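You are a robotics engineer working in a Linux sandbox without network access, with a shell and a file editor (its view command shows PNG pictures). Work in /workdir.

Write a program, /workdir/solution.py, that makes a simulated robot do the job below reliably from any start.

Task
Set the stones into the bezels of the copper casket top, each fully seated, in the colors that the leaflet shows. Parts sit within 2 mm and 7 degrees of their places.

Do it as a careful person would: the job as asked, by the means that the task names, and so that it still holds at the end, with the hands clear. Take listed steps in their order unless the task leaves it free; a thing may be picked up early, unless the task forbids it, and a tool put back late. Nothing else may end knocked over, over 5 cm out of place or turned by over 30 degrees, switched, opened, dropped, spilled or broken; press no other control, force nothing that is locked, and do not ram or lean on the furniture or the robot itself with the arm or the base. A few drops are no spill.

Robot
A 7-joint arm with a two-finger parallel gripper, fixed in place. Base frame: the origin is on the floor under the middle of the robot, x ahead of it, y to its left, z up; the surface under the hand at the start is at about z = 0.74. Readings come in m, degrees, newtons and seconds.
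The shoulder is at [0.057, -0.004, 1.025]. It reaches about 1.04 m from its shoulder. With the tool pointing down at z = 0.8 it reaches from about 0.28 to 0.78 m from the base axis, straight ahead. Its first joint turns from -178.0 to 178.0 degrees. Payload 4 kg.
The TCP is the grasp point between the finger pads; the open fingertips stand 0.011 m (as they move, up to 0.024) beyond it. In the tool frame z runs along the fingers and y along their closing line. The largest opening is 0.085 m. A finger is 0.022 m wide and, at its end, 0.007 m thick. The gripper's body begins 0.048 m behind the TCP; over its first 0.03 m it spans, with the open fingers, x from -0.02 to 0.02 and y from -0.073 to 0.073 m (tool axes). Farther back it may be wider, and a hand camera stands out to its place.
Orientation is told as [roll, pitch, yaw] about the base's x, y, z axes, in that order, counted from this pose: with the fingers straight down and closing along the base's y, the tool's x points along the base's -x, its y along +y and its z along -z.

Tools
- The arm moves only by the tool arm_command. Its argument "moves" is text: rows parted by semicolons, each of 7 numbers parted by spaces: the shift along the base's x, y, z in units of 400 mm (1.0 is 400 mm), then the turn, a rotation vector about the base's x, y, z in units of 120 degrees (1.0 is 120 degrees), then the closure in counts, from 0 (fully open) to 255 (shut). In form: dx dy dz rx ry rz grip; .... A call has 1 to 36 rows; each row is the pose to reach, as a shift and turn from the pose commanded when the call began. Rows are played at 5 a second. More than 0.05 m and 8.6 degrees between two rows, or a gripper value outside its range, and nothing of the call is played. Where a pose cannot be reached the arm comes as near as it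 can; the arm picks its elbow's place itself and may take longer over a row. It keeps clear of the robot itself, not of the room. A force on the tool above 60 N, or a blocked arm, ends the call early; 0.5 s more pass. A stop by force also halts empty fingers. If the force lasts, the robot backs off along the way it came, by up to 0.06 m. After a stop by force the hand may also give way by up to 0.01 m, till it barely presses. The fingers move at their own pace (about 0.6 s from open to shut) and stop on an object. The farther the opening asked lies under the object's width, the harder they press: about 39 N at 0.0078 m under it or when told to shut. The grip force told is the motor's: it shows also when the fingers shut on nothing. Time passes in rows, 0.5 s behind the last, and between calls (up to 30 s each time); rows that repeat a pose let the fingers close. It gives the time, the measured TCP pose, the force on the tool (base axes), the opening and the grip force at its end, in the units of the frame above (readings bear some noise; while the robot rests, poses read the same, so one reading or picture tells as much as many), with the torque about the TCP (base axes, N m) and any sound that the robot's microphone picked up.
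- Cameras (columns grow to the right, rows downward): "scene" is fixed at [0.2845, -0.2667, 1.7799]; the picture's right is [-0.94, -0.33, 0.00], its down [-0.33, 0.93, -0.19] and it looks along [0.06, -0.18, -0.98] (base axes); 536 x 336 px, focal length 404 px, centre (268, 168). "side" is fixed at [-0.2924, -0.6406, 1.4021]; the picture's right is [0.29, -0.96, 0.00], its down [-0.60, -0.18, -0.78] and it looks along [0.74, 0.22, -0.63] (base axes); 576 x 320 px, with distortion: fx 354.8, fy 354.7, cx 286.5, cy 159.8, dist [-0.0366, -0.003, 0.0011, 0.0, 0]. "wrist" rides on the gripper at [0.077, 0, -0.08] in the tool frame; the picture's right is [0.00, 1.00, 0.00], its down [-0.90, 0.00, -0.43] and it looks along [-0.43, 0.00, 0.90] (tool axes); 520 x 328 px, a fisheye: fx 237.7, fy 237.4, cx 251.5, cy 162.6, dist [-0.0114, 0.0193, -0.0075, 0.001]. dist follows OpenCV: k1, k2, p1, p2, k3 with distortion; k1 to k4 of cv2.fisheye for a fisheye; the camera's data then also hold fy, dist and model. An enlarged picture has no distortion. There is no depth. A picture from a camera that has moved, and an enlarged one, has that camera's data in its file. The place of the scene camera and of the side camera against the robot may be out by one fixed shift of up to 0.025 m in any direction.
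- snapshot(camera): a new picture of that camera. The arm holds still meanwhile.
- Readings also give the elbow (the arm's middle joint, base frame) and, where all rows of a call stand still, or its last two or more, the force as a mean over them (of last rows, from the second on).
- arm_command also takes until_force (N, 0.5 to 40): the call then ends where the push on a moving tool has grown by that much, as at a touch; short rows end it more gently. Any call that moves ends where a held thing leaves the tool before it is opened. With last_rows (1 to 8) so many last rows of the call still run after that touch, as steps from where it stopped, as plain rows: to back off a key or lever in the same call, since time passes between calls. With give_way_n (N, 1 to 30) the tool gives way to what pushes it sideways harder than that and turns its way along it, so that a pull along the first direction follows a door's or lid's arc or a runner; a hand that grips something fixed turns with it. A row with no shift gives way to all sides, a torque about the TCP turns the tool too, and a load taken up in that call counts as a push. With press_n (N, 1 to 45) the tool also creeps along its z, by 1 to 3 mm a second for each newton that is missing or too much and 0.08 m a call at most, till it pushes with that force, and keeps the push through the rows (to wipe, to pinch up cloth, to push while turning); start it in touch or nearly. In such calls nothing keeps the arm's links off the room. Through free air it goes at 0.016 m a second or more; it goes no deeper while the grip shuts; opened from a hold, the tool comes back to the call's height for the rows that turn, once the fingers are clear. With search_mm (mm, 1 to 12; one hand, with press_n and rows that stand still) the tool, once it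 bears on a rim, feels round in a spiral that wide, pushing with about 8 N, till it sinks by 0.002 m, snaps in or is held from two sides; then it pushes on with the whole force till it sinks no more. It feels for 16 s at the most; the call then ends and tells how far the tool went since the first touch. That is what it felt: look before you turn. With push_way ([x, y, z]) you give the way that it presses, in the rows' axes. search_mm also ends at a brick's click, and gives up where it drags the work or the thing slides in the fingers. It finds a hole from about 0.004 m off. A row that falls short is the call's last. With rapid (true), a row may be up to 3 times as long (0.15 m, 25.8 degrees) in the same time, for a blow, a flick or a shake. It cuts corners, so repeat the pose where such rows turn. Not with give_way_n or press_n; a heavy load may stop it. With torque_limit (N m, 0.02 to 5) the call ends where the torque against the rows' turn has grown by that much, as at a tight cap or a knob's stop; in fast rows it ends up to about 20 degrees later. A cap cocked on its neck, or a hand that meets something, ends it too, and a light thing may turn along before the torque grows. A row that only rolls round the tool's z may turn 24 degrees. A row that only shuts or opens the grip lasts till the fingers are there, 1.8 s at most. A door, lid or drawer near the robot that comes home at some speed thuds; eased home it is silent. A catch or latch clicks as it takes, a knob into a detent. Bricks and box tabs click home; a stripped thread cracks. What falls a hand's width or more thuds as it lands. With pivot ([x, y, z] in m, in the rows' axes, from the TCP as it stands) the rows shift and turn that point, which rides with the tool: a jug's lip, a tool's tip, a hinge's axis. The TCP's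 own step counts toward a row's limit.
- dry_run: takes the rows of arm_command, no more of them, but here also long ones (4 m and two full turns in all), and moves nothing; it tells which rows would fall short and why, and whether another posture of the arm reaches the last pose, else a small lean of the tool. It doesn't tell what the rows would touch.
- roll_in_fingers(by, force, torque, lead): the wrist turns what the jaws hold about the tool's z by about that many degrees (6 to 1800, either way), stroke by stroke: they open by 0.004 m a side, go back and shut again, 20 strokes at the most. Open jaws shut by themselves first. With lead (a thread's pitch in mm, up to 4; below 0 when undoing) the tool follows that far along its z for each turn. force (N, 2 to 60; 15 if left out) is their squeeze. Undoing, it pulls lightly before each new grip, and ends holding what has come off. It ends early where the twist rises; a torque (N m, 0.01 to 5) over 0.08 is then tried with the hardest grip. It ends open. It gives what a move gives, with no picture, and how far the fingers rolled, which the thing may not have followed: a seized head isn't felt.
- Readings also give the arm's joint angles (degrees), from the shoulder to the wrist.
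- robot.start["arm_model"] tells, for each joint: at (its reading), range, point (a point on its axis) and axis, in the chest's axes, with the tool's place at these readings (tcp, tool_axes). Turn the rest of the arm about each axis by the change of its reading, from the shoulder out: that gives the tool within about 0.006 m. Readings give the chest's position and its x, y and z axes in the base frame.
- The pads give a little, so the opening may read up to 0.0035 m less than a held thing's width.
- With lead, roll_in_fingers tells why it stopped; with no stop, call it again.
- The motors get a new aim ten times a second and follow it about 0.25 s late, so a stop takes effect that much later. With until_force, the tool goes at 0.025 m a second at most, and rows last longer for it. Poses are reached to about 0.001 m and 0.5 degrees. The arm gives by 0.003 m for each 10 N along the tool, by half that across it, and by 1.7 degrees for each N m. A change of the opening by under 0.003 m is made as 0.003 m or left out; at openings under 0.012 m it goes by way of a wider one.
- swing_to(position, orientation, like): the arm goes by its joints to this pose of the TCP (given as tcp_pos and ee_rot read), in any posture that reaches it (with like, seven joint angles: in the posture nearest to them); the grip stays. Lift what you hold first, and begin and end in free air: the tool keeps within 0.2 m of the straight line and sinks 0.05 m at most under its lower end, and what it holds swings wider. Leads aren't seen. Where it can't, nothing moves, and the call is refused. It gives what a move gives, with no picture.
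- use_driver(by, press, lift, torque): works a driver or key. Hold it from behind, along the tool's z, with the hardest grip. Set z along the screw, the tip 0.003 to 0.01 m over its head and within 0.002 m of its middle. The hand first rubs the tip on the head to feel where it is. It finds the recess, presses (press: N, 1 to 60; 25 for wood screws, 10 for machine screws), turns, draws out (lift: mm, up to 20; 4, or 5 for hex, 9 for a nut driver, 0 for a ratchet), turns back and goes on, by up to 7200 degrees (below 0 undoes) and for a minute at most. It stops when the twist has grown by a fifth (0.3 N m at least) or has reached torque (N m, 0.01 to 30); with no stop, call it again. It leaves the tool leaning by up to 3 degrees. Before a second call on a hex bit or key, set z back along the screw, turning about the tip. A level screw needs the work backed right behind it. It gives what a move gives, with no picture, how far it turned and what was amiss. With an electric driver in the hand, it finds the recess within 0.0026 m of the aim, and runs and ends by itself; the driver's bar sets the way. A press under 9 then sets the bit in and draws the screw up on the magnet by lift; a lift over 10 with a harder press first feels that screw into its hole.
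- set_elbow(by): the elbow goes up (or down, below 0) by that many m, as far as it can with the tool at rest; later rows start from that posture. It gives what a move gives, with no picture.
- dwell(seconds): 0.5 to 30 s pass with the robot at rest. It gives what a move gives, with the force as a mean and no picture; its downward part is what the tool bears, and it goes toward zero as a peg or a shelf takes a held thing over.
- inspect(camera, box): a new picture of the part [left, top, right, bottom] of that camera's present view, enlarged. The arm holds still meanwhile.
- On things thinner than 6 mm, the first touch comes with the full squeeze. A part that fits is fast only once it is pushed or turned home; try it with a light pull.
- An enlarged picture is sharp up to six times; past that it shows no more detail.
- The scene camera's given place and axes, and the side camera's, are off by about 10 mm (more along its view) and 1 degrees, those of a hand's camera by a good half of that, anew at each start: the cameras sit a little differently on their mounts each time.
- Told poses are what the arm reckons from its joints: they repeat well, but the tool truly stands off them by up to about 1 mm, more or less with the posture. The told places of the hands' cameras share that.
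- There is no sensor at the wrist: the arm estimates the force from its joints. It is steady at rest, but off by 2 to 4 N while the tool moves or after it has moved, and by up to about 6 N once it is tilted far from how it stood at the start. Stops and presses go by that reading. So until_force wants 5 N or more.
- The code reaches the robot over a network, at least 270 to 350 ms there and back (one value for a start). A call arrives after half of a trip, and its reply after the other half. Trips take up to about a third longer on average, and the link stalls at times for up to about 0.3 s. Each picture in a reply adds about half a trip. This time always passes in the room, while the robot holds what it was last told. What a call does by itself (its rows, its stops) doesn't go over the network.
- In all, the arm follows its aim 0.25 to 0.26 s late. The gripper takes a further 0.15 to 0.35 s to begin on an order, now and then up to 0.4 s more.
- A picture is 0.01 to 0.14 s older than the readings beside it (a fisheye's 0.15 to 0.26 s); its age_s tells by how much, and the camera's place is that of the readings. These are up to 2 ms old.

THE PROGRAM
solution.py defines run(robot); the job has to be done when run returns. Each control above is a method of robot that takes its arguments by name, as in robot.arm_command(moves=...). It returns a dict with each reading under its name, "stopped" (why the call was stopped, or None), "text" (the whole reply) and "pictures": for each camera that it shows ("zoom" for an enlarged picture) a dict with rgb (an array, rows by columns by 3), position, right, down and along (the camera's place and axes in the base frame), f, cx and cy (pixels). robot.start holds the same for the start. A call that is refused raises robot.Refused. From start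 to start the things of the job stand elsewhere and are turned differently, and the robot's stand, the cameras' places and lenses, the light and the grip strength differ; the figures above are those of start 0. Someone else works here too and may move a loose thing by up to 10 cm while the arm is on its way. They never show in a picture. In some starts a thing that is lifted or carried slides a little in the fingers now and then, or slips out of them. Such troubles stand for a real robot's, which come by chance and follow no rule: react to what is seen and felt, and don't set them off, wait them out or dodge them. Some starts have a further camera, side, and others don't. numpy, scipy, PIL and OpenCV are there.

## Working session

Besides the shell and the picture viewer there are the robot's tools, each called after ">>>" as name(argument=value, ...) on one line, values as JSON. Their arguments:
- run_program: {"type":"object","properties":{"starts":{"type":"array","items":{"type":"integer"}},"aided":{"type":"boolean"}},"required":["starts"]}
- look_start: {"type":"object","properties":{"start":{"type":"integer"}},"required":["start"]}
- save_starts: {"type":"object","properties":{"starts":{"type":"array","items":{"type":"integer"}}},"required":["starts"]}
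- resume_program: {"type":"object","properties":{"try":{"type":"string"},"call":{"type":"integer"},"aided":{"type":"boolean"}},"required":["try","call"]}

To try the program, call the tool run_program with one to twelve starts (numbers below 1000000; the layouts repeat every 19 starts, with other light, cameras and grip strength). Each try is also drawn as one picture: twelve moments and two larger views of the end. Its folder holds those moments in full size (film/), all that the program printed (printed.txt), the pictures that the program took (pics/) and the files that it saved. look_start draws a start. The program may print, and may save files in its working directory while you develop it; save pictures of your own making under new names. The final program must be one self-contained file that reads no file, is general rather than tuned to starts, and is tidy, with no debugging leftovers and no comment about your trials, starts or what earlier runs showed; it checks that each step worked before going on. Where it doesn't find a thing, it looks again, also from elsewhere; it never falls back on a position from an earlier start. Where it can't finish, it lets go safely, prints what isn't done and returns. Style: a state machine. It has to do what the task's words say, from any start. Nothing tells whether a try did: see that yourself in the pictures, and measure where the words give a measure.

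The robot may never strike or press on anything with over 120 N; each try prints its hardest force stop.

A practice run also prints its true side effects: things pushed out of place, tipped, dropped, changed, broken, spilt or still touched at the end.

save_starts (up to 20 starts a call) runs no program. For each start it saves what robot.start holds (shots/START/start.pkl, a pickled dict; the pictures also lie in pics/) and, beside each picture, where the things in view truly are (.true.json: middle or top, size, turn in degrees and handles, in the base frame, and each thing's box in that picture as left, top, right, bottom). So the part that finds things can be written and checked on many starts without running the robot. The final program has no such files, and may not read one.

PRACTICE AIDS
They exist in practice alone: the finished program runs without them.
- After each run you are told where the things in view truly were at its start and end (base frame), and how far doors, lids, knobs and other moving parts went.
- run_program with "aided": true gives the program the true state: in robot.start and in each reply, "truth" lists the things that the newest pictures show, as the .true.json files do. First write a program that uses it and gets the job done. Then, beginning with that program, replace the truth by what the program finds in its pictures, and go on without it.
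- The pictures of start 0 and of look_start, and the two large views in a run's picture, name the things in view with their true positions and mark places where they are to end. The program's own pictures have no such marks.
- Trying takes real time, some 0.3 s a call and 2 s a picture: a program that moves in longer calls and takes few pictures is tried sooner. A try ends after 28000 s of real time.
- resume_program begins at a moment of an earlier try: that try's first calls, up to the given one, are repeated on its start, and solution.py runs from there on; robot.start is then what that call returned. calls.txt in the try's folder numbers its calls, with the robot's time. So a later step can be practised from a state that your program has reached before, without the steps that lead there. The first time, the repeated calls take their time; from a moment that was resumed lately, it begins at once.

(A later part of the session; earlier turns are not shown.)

>>> run_program(starts=[200,201,202,203,204,205,206,207,208,209], aided=false)

```text
start 200: the program ran to its end; ended at 772 s after 462 calls; force stops 0; side effects: none; picture: runs/021_start200/film.png
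truly, at the start (base frame, m): copper casket top middle [0.397, -0.451, 0.753], turned 40.0 degrees; yellow round cabochon middle [0.556, -0.367, 0.757], turned -4.0 degrees; purple teardrop cabochon middle [0.701, -0.239, 0.757], turned -39.0 degrees; purple teardrop cabochon middle [0.213, -0.841, 0.748], turned 127.0 degrees; purple teardrop cabochon middle [0.572, -0.101, 0.748], turned 63.0 degrees; purple teardrop cabochon middle [0.304, -0.765, 0.757], turned 94.0 degrees; purple teardrop cabochon middle [0.21, -0.508, 0.748], turned 149.0 degrees; green leaf cabochon middle [0.144, -0.494, 0.748], turned 109.0 degrees; green leaf cabochon middle [0.473, -0.168, 0.748], turned -129.0 degrees; green leaf cabochon middle [0.662, -0.403, 0.757], turned 168.0 degrees; green leaf cabochon middle [0.287, -0.697, 0.757], turned -38.0 degrees; red square cabochon middle [0.582, -0.29, 0.757], turned 75.0 degrees; blue square cabochon middle [0.589, -0.156, 0.748], turned 18.0 degrees; red square cabochon middle [0.176, -0.685, 0.757], turned -171.0 degrees; blue square cabochon middle [0.661, -0.271, 0.757], turned -13.0 degrees; black square cabochon middle [0.248, -0.593, 0.757], turned -23.0 degrees
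truly, at the end (base frame, m): copper casket top middle [0.398, -0.451, 0.753], turned 40.0 degrees; yellow round cabochon middle [0.397, -0.451, 0.769], turned 35.0 degrees; purple teardrop cabochon middle [0.4, -0.495, 0.769], turned -86.0 degrees; purple teardrop cabochon middle [0.44, -0.461, 0.769], turned -14.0 degrees; purple teardrop cabochon middle [0.369, -0.417, 0.769], turned 130.0 degrees; purple teardrop cabochon middle [0.356, -0.467, 0.769], turned -158.0 degrees; purple teardrop cabochon middle [0.42, -0.413, 0.769], turned 58.0 degrees; green leaf cabochon middle [0.31, -0.491, 0.769], turned -165.0 degrees; green leaf cabochon middle [0.341, -0.529, 0.769], turned -114.0 degrees; green leaf cabochon middle [0.484, -0.409, 0.769], turned -165.0 degrees; green leaf cabochon middle [0.453, -0.372, 0.769], turned -115.0 degrees; red square cabochon middle [0.364, -0.564, 0.769], turned 129.0 degrees; blue square cabochon middle [0.28, -0.462, 0.769], turned -51.0 degrees; red square cabochon middle [0.515, -0.439, 0.769], turned -141.0 degrees; blue square cabochon middle [0.43, -0.337, 0.769], turned -50.0 degrees; black square cabochon middle [0.248, -0.593, 0.757], turned -23.0 degrees

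start 201: the program ran to its end; ended at 598 s after 333 calls; force stops 0; side effects: none; picture: runs/021_start201/film.png
truly, at the start (base frame, m): copper casket top middle [0.605, -0.149, 0.753], turned -87.0 degrees; yellow round cabochon middle [0.695, 0.053, 0.757], turned 98.0 degrees; purple teardrop cabochon middle [0.71, 0.186, 0.757], turned -39.0 degrees; purple teardrop cabochon middle [0.627, -0.355, 0.757], turned 85.0 degrees; purple teardrop cabochon middle [0.534, 0.215, 0.757], turned -26.0 degrees; purple teardrop cabochon middle [0.662, -0.427, 0.757], turned 84.0 degrees; purple teardrop cabochon middle [0.445, -0.481, 0.748], turned -132.0 degrees; green leaf cabochon middle [0.524, -0.408, 0.757], turned 23.0 degrees; green leaf cabochon middle [0.446, 0.037, 0.748], turned 112.0 degrees; green leaf cabochon middle [0.606, 0.169, 0.757], turned -129.0 degrees; green leaf cabochon middle [0.715, -0.392, 0.757], turned 2.0 degrees; red square cabochon middle [0.665, 0.141, 0.757], turned 14.0 degrees; blue square cabochon middle [0.449, 0.24, 0.748], turned 96.0 degrees; red square cabochon middle [0.612, -0.398, 0.757], turned 114.0 degrees; blue square cabochon middle [0.601, 0.085, 0.757], turned -96.0 degrees; cabochon board middle [0.624, 0.159, 0.744], turned -99.0 degrees
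truly, at the end (base frame, m): copper casket top middle [0.606, -0.149, 0.753], turned -87.0 degrees; yellow round cabochon middle [0.607, -0.149, 0.769], turned 10.0 degrees; purple teardrop cabochon middle [0.618, -0.106, 0.769], turned 75.0 degrees; purple teardrop cabochon middle [0.57, -0.125, 0.769], turned 147.0 degrees; purple teardrop cabochon middle [0.623, -0.19, 0.769], turned -69.0 degrees; purple teardrop cabochon middle [0.573, -0.177, 0.769], turned -140.0 degrees; purple teardrop cabochon middle [0.651, -0.146, 0.769], turned 4.0 degrees; green leaf cabochon middle [0.588, -0.243, 0.769], turned -111.0 degrees; green leaf cabochon middle [0.636, -0.24, 0.769], turned 118.0 degrees; green leaf cabochon middle [0.626, -0.054, 0.769], turned -111.0 degrees; green leaf cabochon middle [0.578, -0.057, 0.769], turned -62.0 degrees; red square cabochon middle [0.547, -0.25, 0.769], turned 3.0 degrees; blue square cabochon middle [0.679, -0.243, 0.769], turned 3.0 degrees; red square cabochon middle [0.536, -0.055, 0.769], turned 93.0 degrees; blue square cabochon middle [0.668, -0.047, 0.769], turned -177.0 degrees; black square cabochon middle [0.545, -0.344, 0.757], turned 22.0 degrees

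start 202: the program ran to its end; ended at 801 s after 450 calls; force stops 0; side effects: none; picture: runs/021_start202/film.png
truly, at the start (base frame, m): copper casket top middle [0.354, -0.493, 0.753], turned -130.0 degrees; yellow round cabochon middle [0.535, -0.319, 0.757], turned 48.0 degrees; purple teardrop cabochon middle [0.663, -0.359, 0.757], turned -49.0 degrees; purple teardrop cabochon middle [0.272, -0.778, 0.757], turned -138.0 degrees; purple teardrop cabochon middle [0.413, -0.286, 0.748], turned 52.0 degrees; purple teardrop cabochon middle [0.173, -0.81, 0.757], turned -155.0 degrees; purple teardrop cabochon middle [0.09, -0.477, 0.748], turned 84.0 degrees; green leaf cabochon middle [0.103, -0.699, 0.757], turned -176.0 degrees; green leaf cabochon middle [0.473, -0.143, 0.748], turned -2.0 degrees; green leaf cabochon middle [0.552, -0.445, 0.757], turned 15.0 degrees; green leaf cabochon middle [0.209, -0.711, 0.757], turned 104.0 degrees; red square cabochon middle [0.724, -0.287, 0.749], turned -43.0 degrees; blue square cabochon middle [0.358, -0.232, 0.748], turned 44.0 degrees; red square cabochon middle [0.156, -0.728, 0.757], turned 68.0 degrees; blue square cabochon middle [0.664, -0.24, 0.749], turned 14.0 degrees; cabochon board middle [0.599, -0.344, 0.744], turned -135.0 degrees
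truly, at the end (base frame, m): copper casket top middle [0.354, -0.493, 0.753], turned -130.0 degrees; yellow round cabochon middle [0.355, -0.494, 0.769], turned 36.0 degrees; purple teardrop cabochon middle [0.393, -0.471, 0.769], turned 32.0 degrees; purple teardrop cabochon middle [0.345, -0.452, 0.769], turned 105.0 degrees; purple teardrop cabochon middle [0.389, -0.523, 0.769], turned -40.0 degrees; purple teardrop cabochon middle [0.339, -0.535, 0.769], turned -112.0 degrees; purple teardrop cabochon middle [0.312, -0.491, 0.769], turned 175.0 degrees; green leaf cabochon middle [0.277, -0.55, 0.769], turned 25.0 degrees; green leaf cabochon middle [0.434, -0.439, 0.769], turned 25.0 degrees; green leaf cabochon middle [0.313, -0.581, 0.769], turned -106.0 degrees; green leaf cabochon middle [0.398, -0.408, 0.769], turned 74.0 degrees; red square cabochon middle [0.369, -0.377, 0.769], turned -130.0 degrees; blue square cabochon middle [0.469, -0.463, 0.769], turned 140.0 degrees; red square cabochon middle [0.242, -0.526, 0.769], turned 140.0 degrees; blue square cabochon middle [0.342, -0.612, 0.769], turned -130.0 degrees; black square cabochon middle [0.213, -0.629, 0.757], turned -23.0 degrees

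start 203: the program ran to its end; ended at 960 s after 554 calls; force stops 0; side effects: none; picture: runs/021_start203/film.png
truly, at the start (base frame, m): copper casket top middle [0.425, -0.422, 0.753], turned -137.0 degrees; yellow round cabochon middle [0.555, -0.285, 0.757], turned 124.0 degrees; purple teardrop cabochon middle [0.744, -0.255, 0.757], turned -106.0 degrees; purple teardrop cabochon middle [0.235, -0.774, 0.749], turned 156.0 degrees; purple teardrop cabochon middle [0.498, -0.101, 0.748], turned -173.0 degrees; purple teardrop cabochon middle [0.287, -0.717, 0.757], turned -56.0 degrees; purple teardrop cabochon middle [0.13, -0.418, 0.748], turned 141.0 degrees; green leaf cabochon middle [0.102, -0.448, 0.748], turned 149.0 degrees; green leaf cabochon middle [0.416, -0.142, 0.748], turned 66.0 degrees; green leaf cabochon middle [0.692, -0.279, 0.757], turned 46.0 degrees; green leaf cabochon middle [0.315, -0.554, 0.757], turned -40.0 degrees; red square cabochon middle [0.663, -0.251, 0.757], turned -29.0 degrees; blue square cabochon middle [0.516, -0.044, 0.748], turned -146.0 degrees; red square cabochon middle [0.133, -0.68, 0.749], turned 29.0 degrees; blue square cabochon middle [0.602, -0.397, 0.748], turned 53.0 degrees; cabochon board middle [0.649, -0.25, 0.744], turned -135.0 degrees
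truly, at the end (base frame, m): copper casket top middle [0.425, -0.422, 0.753], turned -137.0 degrees; yellow round cabochon middle [0.426, -0.423, 0.769], turned 112.0 degrees; purple teardrop cabochon middle [0.404, -0.461, 0.769], turned -120.0 degrees; purple teardrop cabochon middle [0.466, -0.405, 0.769], turned 25.0 degrees; purple teardrop cabochon middle [0.383, -0.414, 0.769], turned 169.0 degrees; purple teardrop cabochon middle [0.455, -0.455, 0.769], turned -47.0 degrees; purple teardrop cabochon middle [0.421, -0.379, 0.769], turned 97.0 degrees; green leaf cabochon middle [0.511, -0.377, 0.769], turned -162.0 degrees; green leaf cabochon middle [0.342, -0.468, 0.769], turned -162.0 degrees; green leaf cabochon middle [0.478, -0.342, 0.769], turned -112.0 degrees; green leaf cabochon middle [0.374, -0.504, 0.769], turned -113.0 degrees; red square cabochon middle [0.454, -0.308, 0.769], turned -48.0 degrees; blue square cabochon middle [0.543, -0.405, 0.769], turned 132.0 degrees; red square cabochon middle [0.309, -0.44, 0.769], turned -48.0 degrees; blue square cabochon middle [0.399, -0.538, 0.769], turned -139.0 degrees; black square cabochon middle [0.251, -0.518, 0.757], turned -26.0 degrees

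start 204: the program ran to its end; ended at 720 s after 432 calls; force stops 0; side effects: none; picture: runs/021_start204/film.png
truly, at the start (base frame, m): copper casket top middle [0.442, -0.352, 0.753], turned -136.0 degrees; yellow round cabochon middle [0.655, -0.271, 0.757], turned 30.0 degrees; purple teardrop cabochon middle [0.691, -0.193, 0.757], turned 33.0 degrees; purple teardrop cabochon middle [0.313, -0.558, 0.757], turned -38.0 degrees; purple teardrop cabochon middle [0.495, -0.161, 0.748], turned -143.0 degrees; purple teardrop cabochon middle [0.296, -0.739, 0.755], turned 114.0 degrees; purple teardrop cabochon middle [0.166, -0.545, 0.755], turned -29.0 degrees; green leaf cabochon middle [0.237, -0.442, 0.748], turned 131.0 degrees; green leaf cabochon middle [0.484, -0.092, 0.748], turned -165.0 degrees; green leaf cabochon middle [0.727, -0.291, 0.757], turned 180.0 degrees; green leaf cabochon middle [0.327, -0.653, 0.757], turned -46.0 degrees; red square cabochon middle [0.771, -0.141, 0.749], turned -48.0 degrees; blue square cabochon middle [0.51, -0.027, 0.748], turned 125.0 degrees; red square cabochon middle [0.173, -0.648, 0.749], turned 41.0 degrees; blue square cabochon middle [0.75, -0.242, 0.757], turned 37.0 degrees; black square cabochon middle [0.283, -0.487, 0.757], turned -23.0 degrees
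truly, at the end (base frame, m): copper casket top middle [0.442, -0.352, 0.753], turned -136.0 degrees; yellow round cabochon middle [0.443, -0.353, 0.769], turned -44.0 degrees; purple teardrop cabochon middle [0.482, -0.333, 0.769], turned 27.0 degrees; purple teardrop cabochon middle [0.474, -0.384, 0.769], turned -45.0 degrees; purple teardrop cabochon middle [0.399, -0.345, 0.769], turned 170.0 degrees; purple teardrop cabochon middle [0.423, -0.392, 0.769], turned -118.0 degrees; purple teardrop cabochon middle [0.436, -0.309, 0.769], turned 98.0 degrees; green leaf cabochon middle [0.527, -0.305, 0.769], turned -160.0 degrees; green leaf cabochon middle [0.492, -0.271, 0.769], turned 70.0 degrees; green leaf cabochon middle [0.36, -0.4, 0.769], turned -160.0 degrees; green leaf cabochon middle [0.393, -0.435, 0.769], turned -111.0 degrees; red square cabochon middle [0.467, -0.237, 0.769], turned -136.0 degrees; blue square cabochon middle [0.419, -0.468, 0.769], turned 44.0 degrees; red square cabochon middle [0.327, -0.374, 0.769], turned -46.0 degrees; blue square cabochon middle [0.559, -0.332, 0.769], turned 44.0 degrees; black square cabochon middle [0.283, -0.487, 0.757], turned -23.0 degrees

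start 205: the program ran to its end; ended at 576 s after 332 calls; force stops 0; side effects: none; picture: runs/021_start205/film.png
truly, at the start (base frame, m): copper casket top middle [0.438, -0.438, 0.753], turned -130.0 degrees; yellow round cabochon middle [0.66, -0.289, 0.757], turned 114.0 degrees; purple teardrop cabochon middle [0.66, -0.199, 0.757], turned 124.0 degrees; purple teardrop cabochon middle [0.288, -0.629, 0.757], turned -126.0 degrees; purple teardrop cabochon middle [0.522, -0.219, 0.757], turned -149.0 degrees; purple teardrop cabochon middle [0.238, -0.728, 0.757], turned 83.0 degrees; purple teardrop cabochon middle [0.111, -0.491, 0.748], turned -92.0 degrees; green leaf cabochon middle [0.189, -0.423, 0.748], turned 177.0 degrees; green leaf cabochon middle [0.424, -0.11, 0.748], turned -136.0 degrees; green leaf cabochon middle [0.601, -0.276, 0.757], turned -142.0 degrees; green leaf cabochon middle [0.175, -0.68, 0.757], turned -49.0 degrees; red square cabochon middle [0.701, -0.315, 0.757], turned 62.0 degrees; blue square cabochon middle [0.63, -0.141, 0.757], turned -59.0 degrees; red square cabochon middle [0.194, -0.644, 0.757], turned -133.0 degrees; blue square cabochon middle [0.547, -0.292, 0.757], turned -95.0 degrees; black square cabochon middle [0.248, -0.523, 0.757], turned -23.0 degrees
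truly, at the end (base frame, m): copper casket top middle [0.438, -0.438, 0.753], turned -130.0 degrees; yellow round cabochon middle [0.439, -0.439, 0.769], turned 42.0 degrees; purple teardrop cabochon middle [0.477, -0.415, 0.769], turned 31.0 degrees; purple teardrop cabochon middle [0.423, -0.479, 0.769], turned -112.0 degrees; purple teardrop cabochon middle [0.429, -0.396, 0.769], turned 105.0 degrees; purple teardrop cabochon middle [0.395, -0.436, 0.769], turned 177.0 degrees; purple teardrop cabochon middle [0.473, -0.467, 0.769], turned -39.0 degrees; green leaf cabochon middle [0.399, -0.526, 0.769], turned -105.0 degrees; green leaf cabochon middle [0.362, -0.495, 0.769], turned -153.0 degrees; green leaf cabochon middle [0.517, -0.382, 0.769], turned -155.0 degrees; green leaf cabochon middle [0.48, -0.352, 0.769], turned -104.0 degrees; red square cabochon middle [0.326, -0.472, 0.769], turned 50.0 degrees; blue square cabochon middle [0.428, -0.556, 0.769], turned -130.0 degrees; red square cabochon middle [0.451, -0.321, 0.769], turned -129.0 degrees; blue square cabochon middle [0.553, -0.405, 0.769], turned -40.0 degrees; black square cabochon middle [0.248, -0.523, 0.757], turned -23.0 degrees

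start 206: the program ran to its end; ended at 735 s after 418 calls; force stops 0; side effects: none; picture: runs/021_start206/film.png
truly, at the start (base frame, m): copper casket top middle [0.376, -0.392, 0.753], turned 132.0 degrees; yellow round cabochon middle [0.754, -0.213, 0.757], turned -70.0 degrees; purple teardrop cabochon middle [0.747, -0.333, 0.749], turned -109.0 degrees; purple teardrop cabochon middle [0.293, -0.681, 0.757], turned -34.0 degrees; purple teardrop cabochon middle [0.42, -0.135, 0.748], turned 153.0 degrees; purple teardrop cabochon middle [0.191, -0.63, 0.757], turned 4.0 degrees; purple teardrop cabochon middle [0.079, -0.506, 0.748], turned 163.0 degrees; green leaf cabochon middle [0.152, -0.472, 0.748], turned 1.0 degrees; green leaf cabochon middle [0.631, -0.108, 0.757], turned 50.0 degrees; green leaf cabochon middle [0.68, -0.273, 0.757], turned 88.0 degrees; green leaf cabochon middle [0.276, -0.723, 0.757], turned -53.0 degrees; red square cabochon middle [0.568, -0.329, 0.749], turned -144.0 degrees; blue square cabochon middle [0.447, -0.173, 0.748], turned -83.0 degrees; red square cabochon middle [0.299, -0.547, 0.757], turned -100.0 degrees; blue square cabochon middle [0.66, -0.183, 0.757], turned -149.0 degrees; cabochon board middle [0.639, -0.23, 0.744], turned -136.0 degrees
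truly, at the end (base frame, m): copper casket top middle [0.376, -0.392, 0.753], turned 132.0 degrees; yellow round cabochon middle [0.375, -0.393, 0.769], turned -93.0 degrees; purple teardrop cabochon middle [0.384, -0.35, 0.769], turned 78.0 degrees; purple teardrop cabochon middle [0.418, -0.389, 0.769], turned 6.0 degrees; purple teardrop cabochon middle [0.337, -0.371, 0.769], turned 150.0 degrees; purple teardrop cabochon middle [0.342, -0.423, 0.769], turned -138.0 degrees; purple teardrop cabochon middle [0.393, -0.433, 0.769], turned -66.0 degrees; green leaf cabochon middle [0.295, -0.34, 0.769], turned -23.0 degrees; green leaf cabochon middle [0.419, -0.478, 0.769], turned -73.0 degrees; green leaf cabochon middle [0.455, -0.446, 0.769], turned 156.0 degrees; green leaf cabochon middle [0.331, -0.308, 0.769], turned -73.0 degrees; red square cabochon middle [0.489, -0.422, 0.769], turned -47.0 degrees; blue square cabochon middle [0.26, -0.364, 0.769], turned 132.0 degrees; red square cabochon middle [0.359, -0.276, 0.769], turned 42.0 degrees; blue square cabochon middle [0.391, -0.51, 0.769], turned 42.0 degrees; black square cabochon middle [0.248, -0.523, 0.757], turned -23.0 degrees

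start 207: the program ran to its end; ended at 701 s after 415 calls; force stops 0; side effects: none; picture: runs/021_start207/film.png
truly, at the start (base frame, m): copper casket top middle [0.403, -0.367, 0.753], turned -135.0 degrees; yellow round cabochon middle [0.714, -0.28, 0.757], turned -129.0 degrees; purple teardrop cabochon middle [0.554, -0.253, 0.757], turned 144.0 degrees; purple teardrop cabochon middle [0.204, -0.68, 0.757], turned 21.0 degrees; purple teardrop cabochon middle [0.576, -0.17, 0.757], turned -51.0 degrees; purple teardrop cabochon middle [0.245, -0.648, 0.757], turned 12.0 degrees; purple teardrop cabochon middle [0.18, -0.45, 0.748], turned -174.0 degrees; green leaf cabochon middle [0.1, -0.478, 0.748], turned -33.0 degrees; green leaf cabochon middle [0.54, -0.122, 0.748], turned -135.0 degrees; green leaf cabochon middle [0.696, -0.168, 0.757], turned -141.0 degrees; green leaf cabochon middle [0.383, -0.579, 0.749], turned 147.0 degrees; red square cabochon middle [0.669, -0.305, 0.757], turned -6.0 degrees; blue square cabochon middle [0.451, -0.083, 0.748], turned -7.0 degrees; red square cabochon middle [0.313, -0.658, 0.757], turned 117.0 degrees; blue square cabochon middle [0.716, -0.219, 0.757], turned 105.0 degrees; cabochon board middle [0.634, -0.238, 0.744], turned -135.0 degrees
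truly, at the end (base frame, m): copper casket top middle [0.403, -0.367, 0.753], turned -135.0 degrees; yellow round cabochon middle [0.404, -0.368, 0.769], turned -172.0 degrees; purple teardrop cabochon middle [0.397, -0.324, 0.769], turned 99.0 degrees; purple teardrop cabochon middle [0.443, -0.349, 0.769], turned 27.0 degrees; purple teardrop cabochon middle [0.434, -0.399, 0.769], turned -44.0 degrees; purple teardrop cabochon middle [0.384, -0.407, 0.769], turned -117.0 degrees; purple teardrop cabochon middle [0.36, -0.361, 0.769], turned 171.0 degrees; green leaf cabochon middle [0.453, -0.286, 0.769], turned -109.0 degrees; green leaf cabochon middle [0.354, -0.451, 0.769], turned 70.0 degrees; green leaf cabochon middle [0.487, -0.32, 0.769], turned -160.0 degrees; green leaf cabochon middle [0.321, -0.416, 0.769], turned -160.0 degrees; red square cabochon middle [0.287, -0.39, 0.769], turned 45.0 degrees; blue square cabochon middle [0.519, -0.347, 0.769], turned -45.0 degrees; red square cabochon middle [0.427, -0.253, 0.769], turned 135.0 degrees; blue square cabochon middle [0.38, -0.484, 0.769], turned 135.0 degrees; black square cabochon middle [0.248, -0.523, 0.757], turned -23.0 degrees

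start 208: the program ran to its end; ended at 768 s after 420 calls; force stops 0; side effects: none; picture: runs/021_start208/film.png
truly, at the start (base frame, m): copper casket top middle [0.597, -0.076, 0.753], turned -93.0 degrees; yellow round cabochon middle [0.711, 0.11, 0.757], turned 98.0 degrees; purple teardrop cabochon middle [0.607, 0.271, 0.757], turned 85.0 degrees; purple teardrop cabochon middle [0.57, -0.383, 0.757], turned -57.0 degrees; purple teardrop cabochon middle [0.429, 0.23, 0.748], turned -150.0 degrees; purple teardrop cabochon middle [0.739, -0.402, 0.749], turned 66.0 degrees; purple teardrop cabochon middle [0.563, -0.498, 0.748], turned 19.0 degrees; green leaf cabochon middle [0.39, -0.288, 0.748], turned -45.0 degrees; green leaf cabochon middle [0.515, 0.17, 0.757], turned 101.0 degrees; green leaf cabochon middle [0.624, 0.214, 0.757], turned 8.0 degrees; green leaf cabochon middle [0.668, -0.351, 0.757], turned 39.0 degrees; red square cabochon middle [0.684, 0.164, 0.757], turned 99.0 degrees; blue square cabochon middle [0.471, 0.291, 0.748], turned 170.0 degrees; red square cabochon middle [0.605, -0.325, 0.757], turned -175.0 degrees; blue square cabochon middle [0.565, 0.219, 0.757], turned -69.0 degrees; black square cabochon middle [0.545, -0.294, 0.757], turned 22.0 degrees
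truly, at the end (base frame, m): copper casket top middle [0.597, -0.076, 0.753], turned -93.0 degrees; yellow round cabochon middle [0.598, -0.076, 0.769], turned 96.0 degrees; purple teardrop cabochon middle [0.61, -0.119, 0.769], turned -76.0 degrees; purple teardrop cabochon middle [0.642, -0.078, 0.769], turned -3.0 degrees; purple teardrop cabochon middle [0.562, -0.1, 0.769], turned -146.0 degrees; purple teardrop cabochon middle [0.563, -0.048, 0.769], turned 141.0 degrees; purple teardrop cabochon middle [0.614, -0.035, 0.769], turned 69.0 degrees; green leaf cabochon middle [0.57, -0.168, 0.769], turned 63.0 degrees; green leaf cabochon middle [0.618, -0.171, 0.769], turned -67.0 degrees; green leaf cabochon middle [0.579, 0.018, 0.769], turned -67.0 degrees; green leaf cabochon middle [0.627, 0.016, 0.769], turned 63.0 degrees; red square cabochon middle [0.528, -0.171, 0.769], turned -3.0 degrees; blue square cabochon middle [0.66, -0.177, 0.769], turned 87.0 degrees; red square cabochon middle [0.537, 0.025, 0.769], turned -94.0 degrees; blue square cabochon middle [0.669, 0.018, 0.769], turned -93.0 degrees; black square cabochon middle [0.539, -0.291, 0.757], turned 21.0 degrees

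start 209: the program ran to its end; ended at 804 s after 444 calls; force stops 0; side effects: none; picture: runs/021_start209/film.png
truly, at the start (base frame, m): copper casket top middle [0.391, -0.376, 0.753], turned -129.0 degrees; yellow round cabochon middle [0.61, -0.411, 0.748], turned 165.0 degrees; purple teardrop cabochon middle [0.734, -0.194, 0.757], turned 122.0 degrees; purple teardrop cabochon middle [0.336, -0.671, 0.757], turned 161.0 degrees; purple teardrop cabochon middle [0.433, -0.136, 0.748], turned 119.0 degrees; purple teardrop cabochon middle [0.24, -0.766, 0.754], turned -176.0 degrees; purple teardrop cabochon middle [0.122, -0.648, 0.755], turned -137.0 degrees; green leaf cabochon middle [0.17, -0.585, 0.757], turned 51.0 degrees; green leaf cabochon middle [0.568, -0.19, 0.757], turned 5.0 degrees; green leaf cabochon middle [0.68, -0.299, 0.757], turned -81.0 degrees; green leaf cabochon middle [0.175, -0.684, 0.757], turned -37.0 degrees; red square cabochon middle [0.633, -0.244, 0.757], turned 120.0 degrees; blue square cabochon middle [0.504, -0.054, 0.748], turned -153.0 degrees; red square cabochon middle [0.342, -0.567, 0.757], turned 66.0 degrees; blue square cabochon middle [0.699, -0.251, 0.757], turned -6.0 degrees; black square cabochon middle [0.248, -0.523, 0.757], turned -23.0 degrees
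truly, at the end (base frame, m): copper casket top middle [0.391, -0.376, 0.753], turned -129.0 degrees; yellow round cabochon middle [0.393, -0.377, 0.769], turned 101.0 degrees; purple teardrop cabochon middle [0.43, -0.353, 0.769], turned 32.0 degrees; purple teardrop cabochon middle [0.349, -0.375, 0.769], turned 177.0 degrees; purple teardrop cabochon middle [0.381, -0.334, 0.769], turned 105.0 degrees; purple teardrop cabochon middle [0.377, -0.418, 0.769], turned -111.0 degrees; purple teardrop cabochon middle [0.427, -0.405, 0.769], turned -38.0 degrees; green leaf cabochon middle [0.353, -0.464, 0.769], turned 76.0 degrees; green leaf cabochon middle [0.432, -0.29, 0.769], turned -103.0 degrees; green leaf cabochon middle [0.316, -0.434, 0.769], turned 27.0 degrees; green leaf cabochon middle [0.47, -0.319, 0.769], turned 27.0 degrees; red square cabochon middle [0.279, -0.412, 0.769], turned 141.0 degrees; blue square cabochon middle [0.506, -0.342, 0.769], turned 141.0 degrees; red square cabochon middle [0.403, -0.259, 0.769], turned 52.0 degrees; blue square cabochon middle [0.382, -0.495, 0.769], turned -129.0 degrees; black square cabochon middle [0.248, -0.523, 0.757], turned -23.0 degrees
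```

```bash
cd /workdir; ls runs/021_start200 runs/021_start200/film; for d in runs/021*; do echo "$d printed: [$(cat $d/printed.txt | tr '\n' ' ' | cut -c1-150)] slips: $(grep -c 'left the tool' $d/calls.txt)"; done; sed -n '40,46p' runs/021_start200/calls.txt | cut -c1-220; md5sum solution.py
```

```text
runs/021_start200:
calls.txt
film
film.png
pics
printed.txt
solution.py

runs/021_start200/film:
00_0s.png
01_40s.png
02_65s.png
03_98s.png
04_141s.png
05_182s.png
06_254s.png
07_319s.png
08_446s.png
09_616s.png
10_685s.png
11_772s.png
runs/021_start200 printed: [] slips: 0
runs/021_start201 printed: [] slips: 0
runs/021_start202 printed: [] slips: 0
runs/021_start203 printed: [] slips: 0
runs/021_start204 printed: [] slips: 0
runs/021_start205 printed: [] slips: 0
runs/021_start206 printed: [] slips: 0
runs/021_start207 printed: [] slips: 0
runs/021_start208 printed: [] slips: 0
runs/021_start209 printed: [] slips: 0
40 64.8 s dry_run
41 66.5 s arm_command
42 66.8 s inspect
43 68.0 s arm_command
44 70.0 s arm_command
45 71.6 s arm_command
46 74.8 s arm_command
6b6ad707e5a7f4892eb557420ccb0258  solution.py
```

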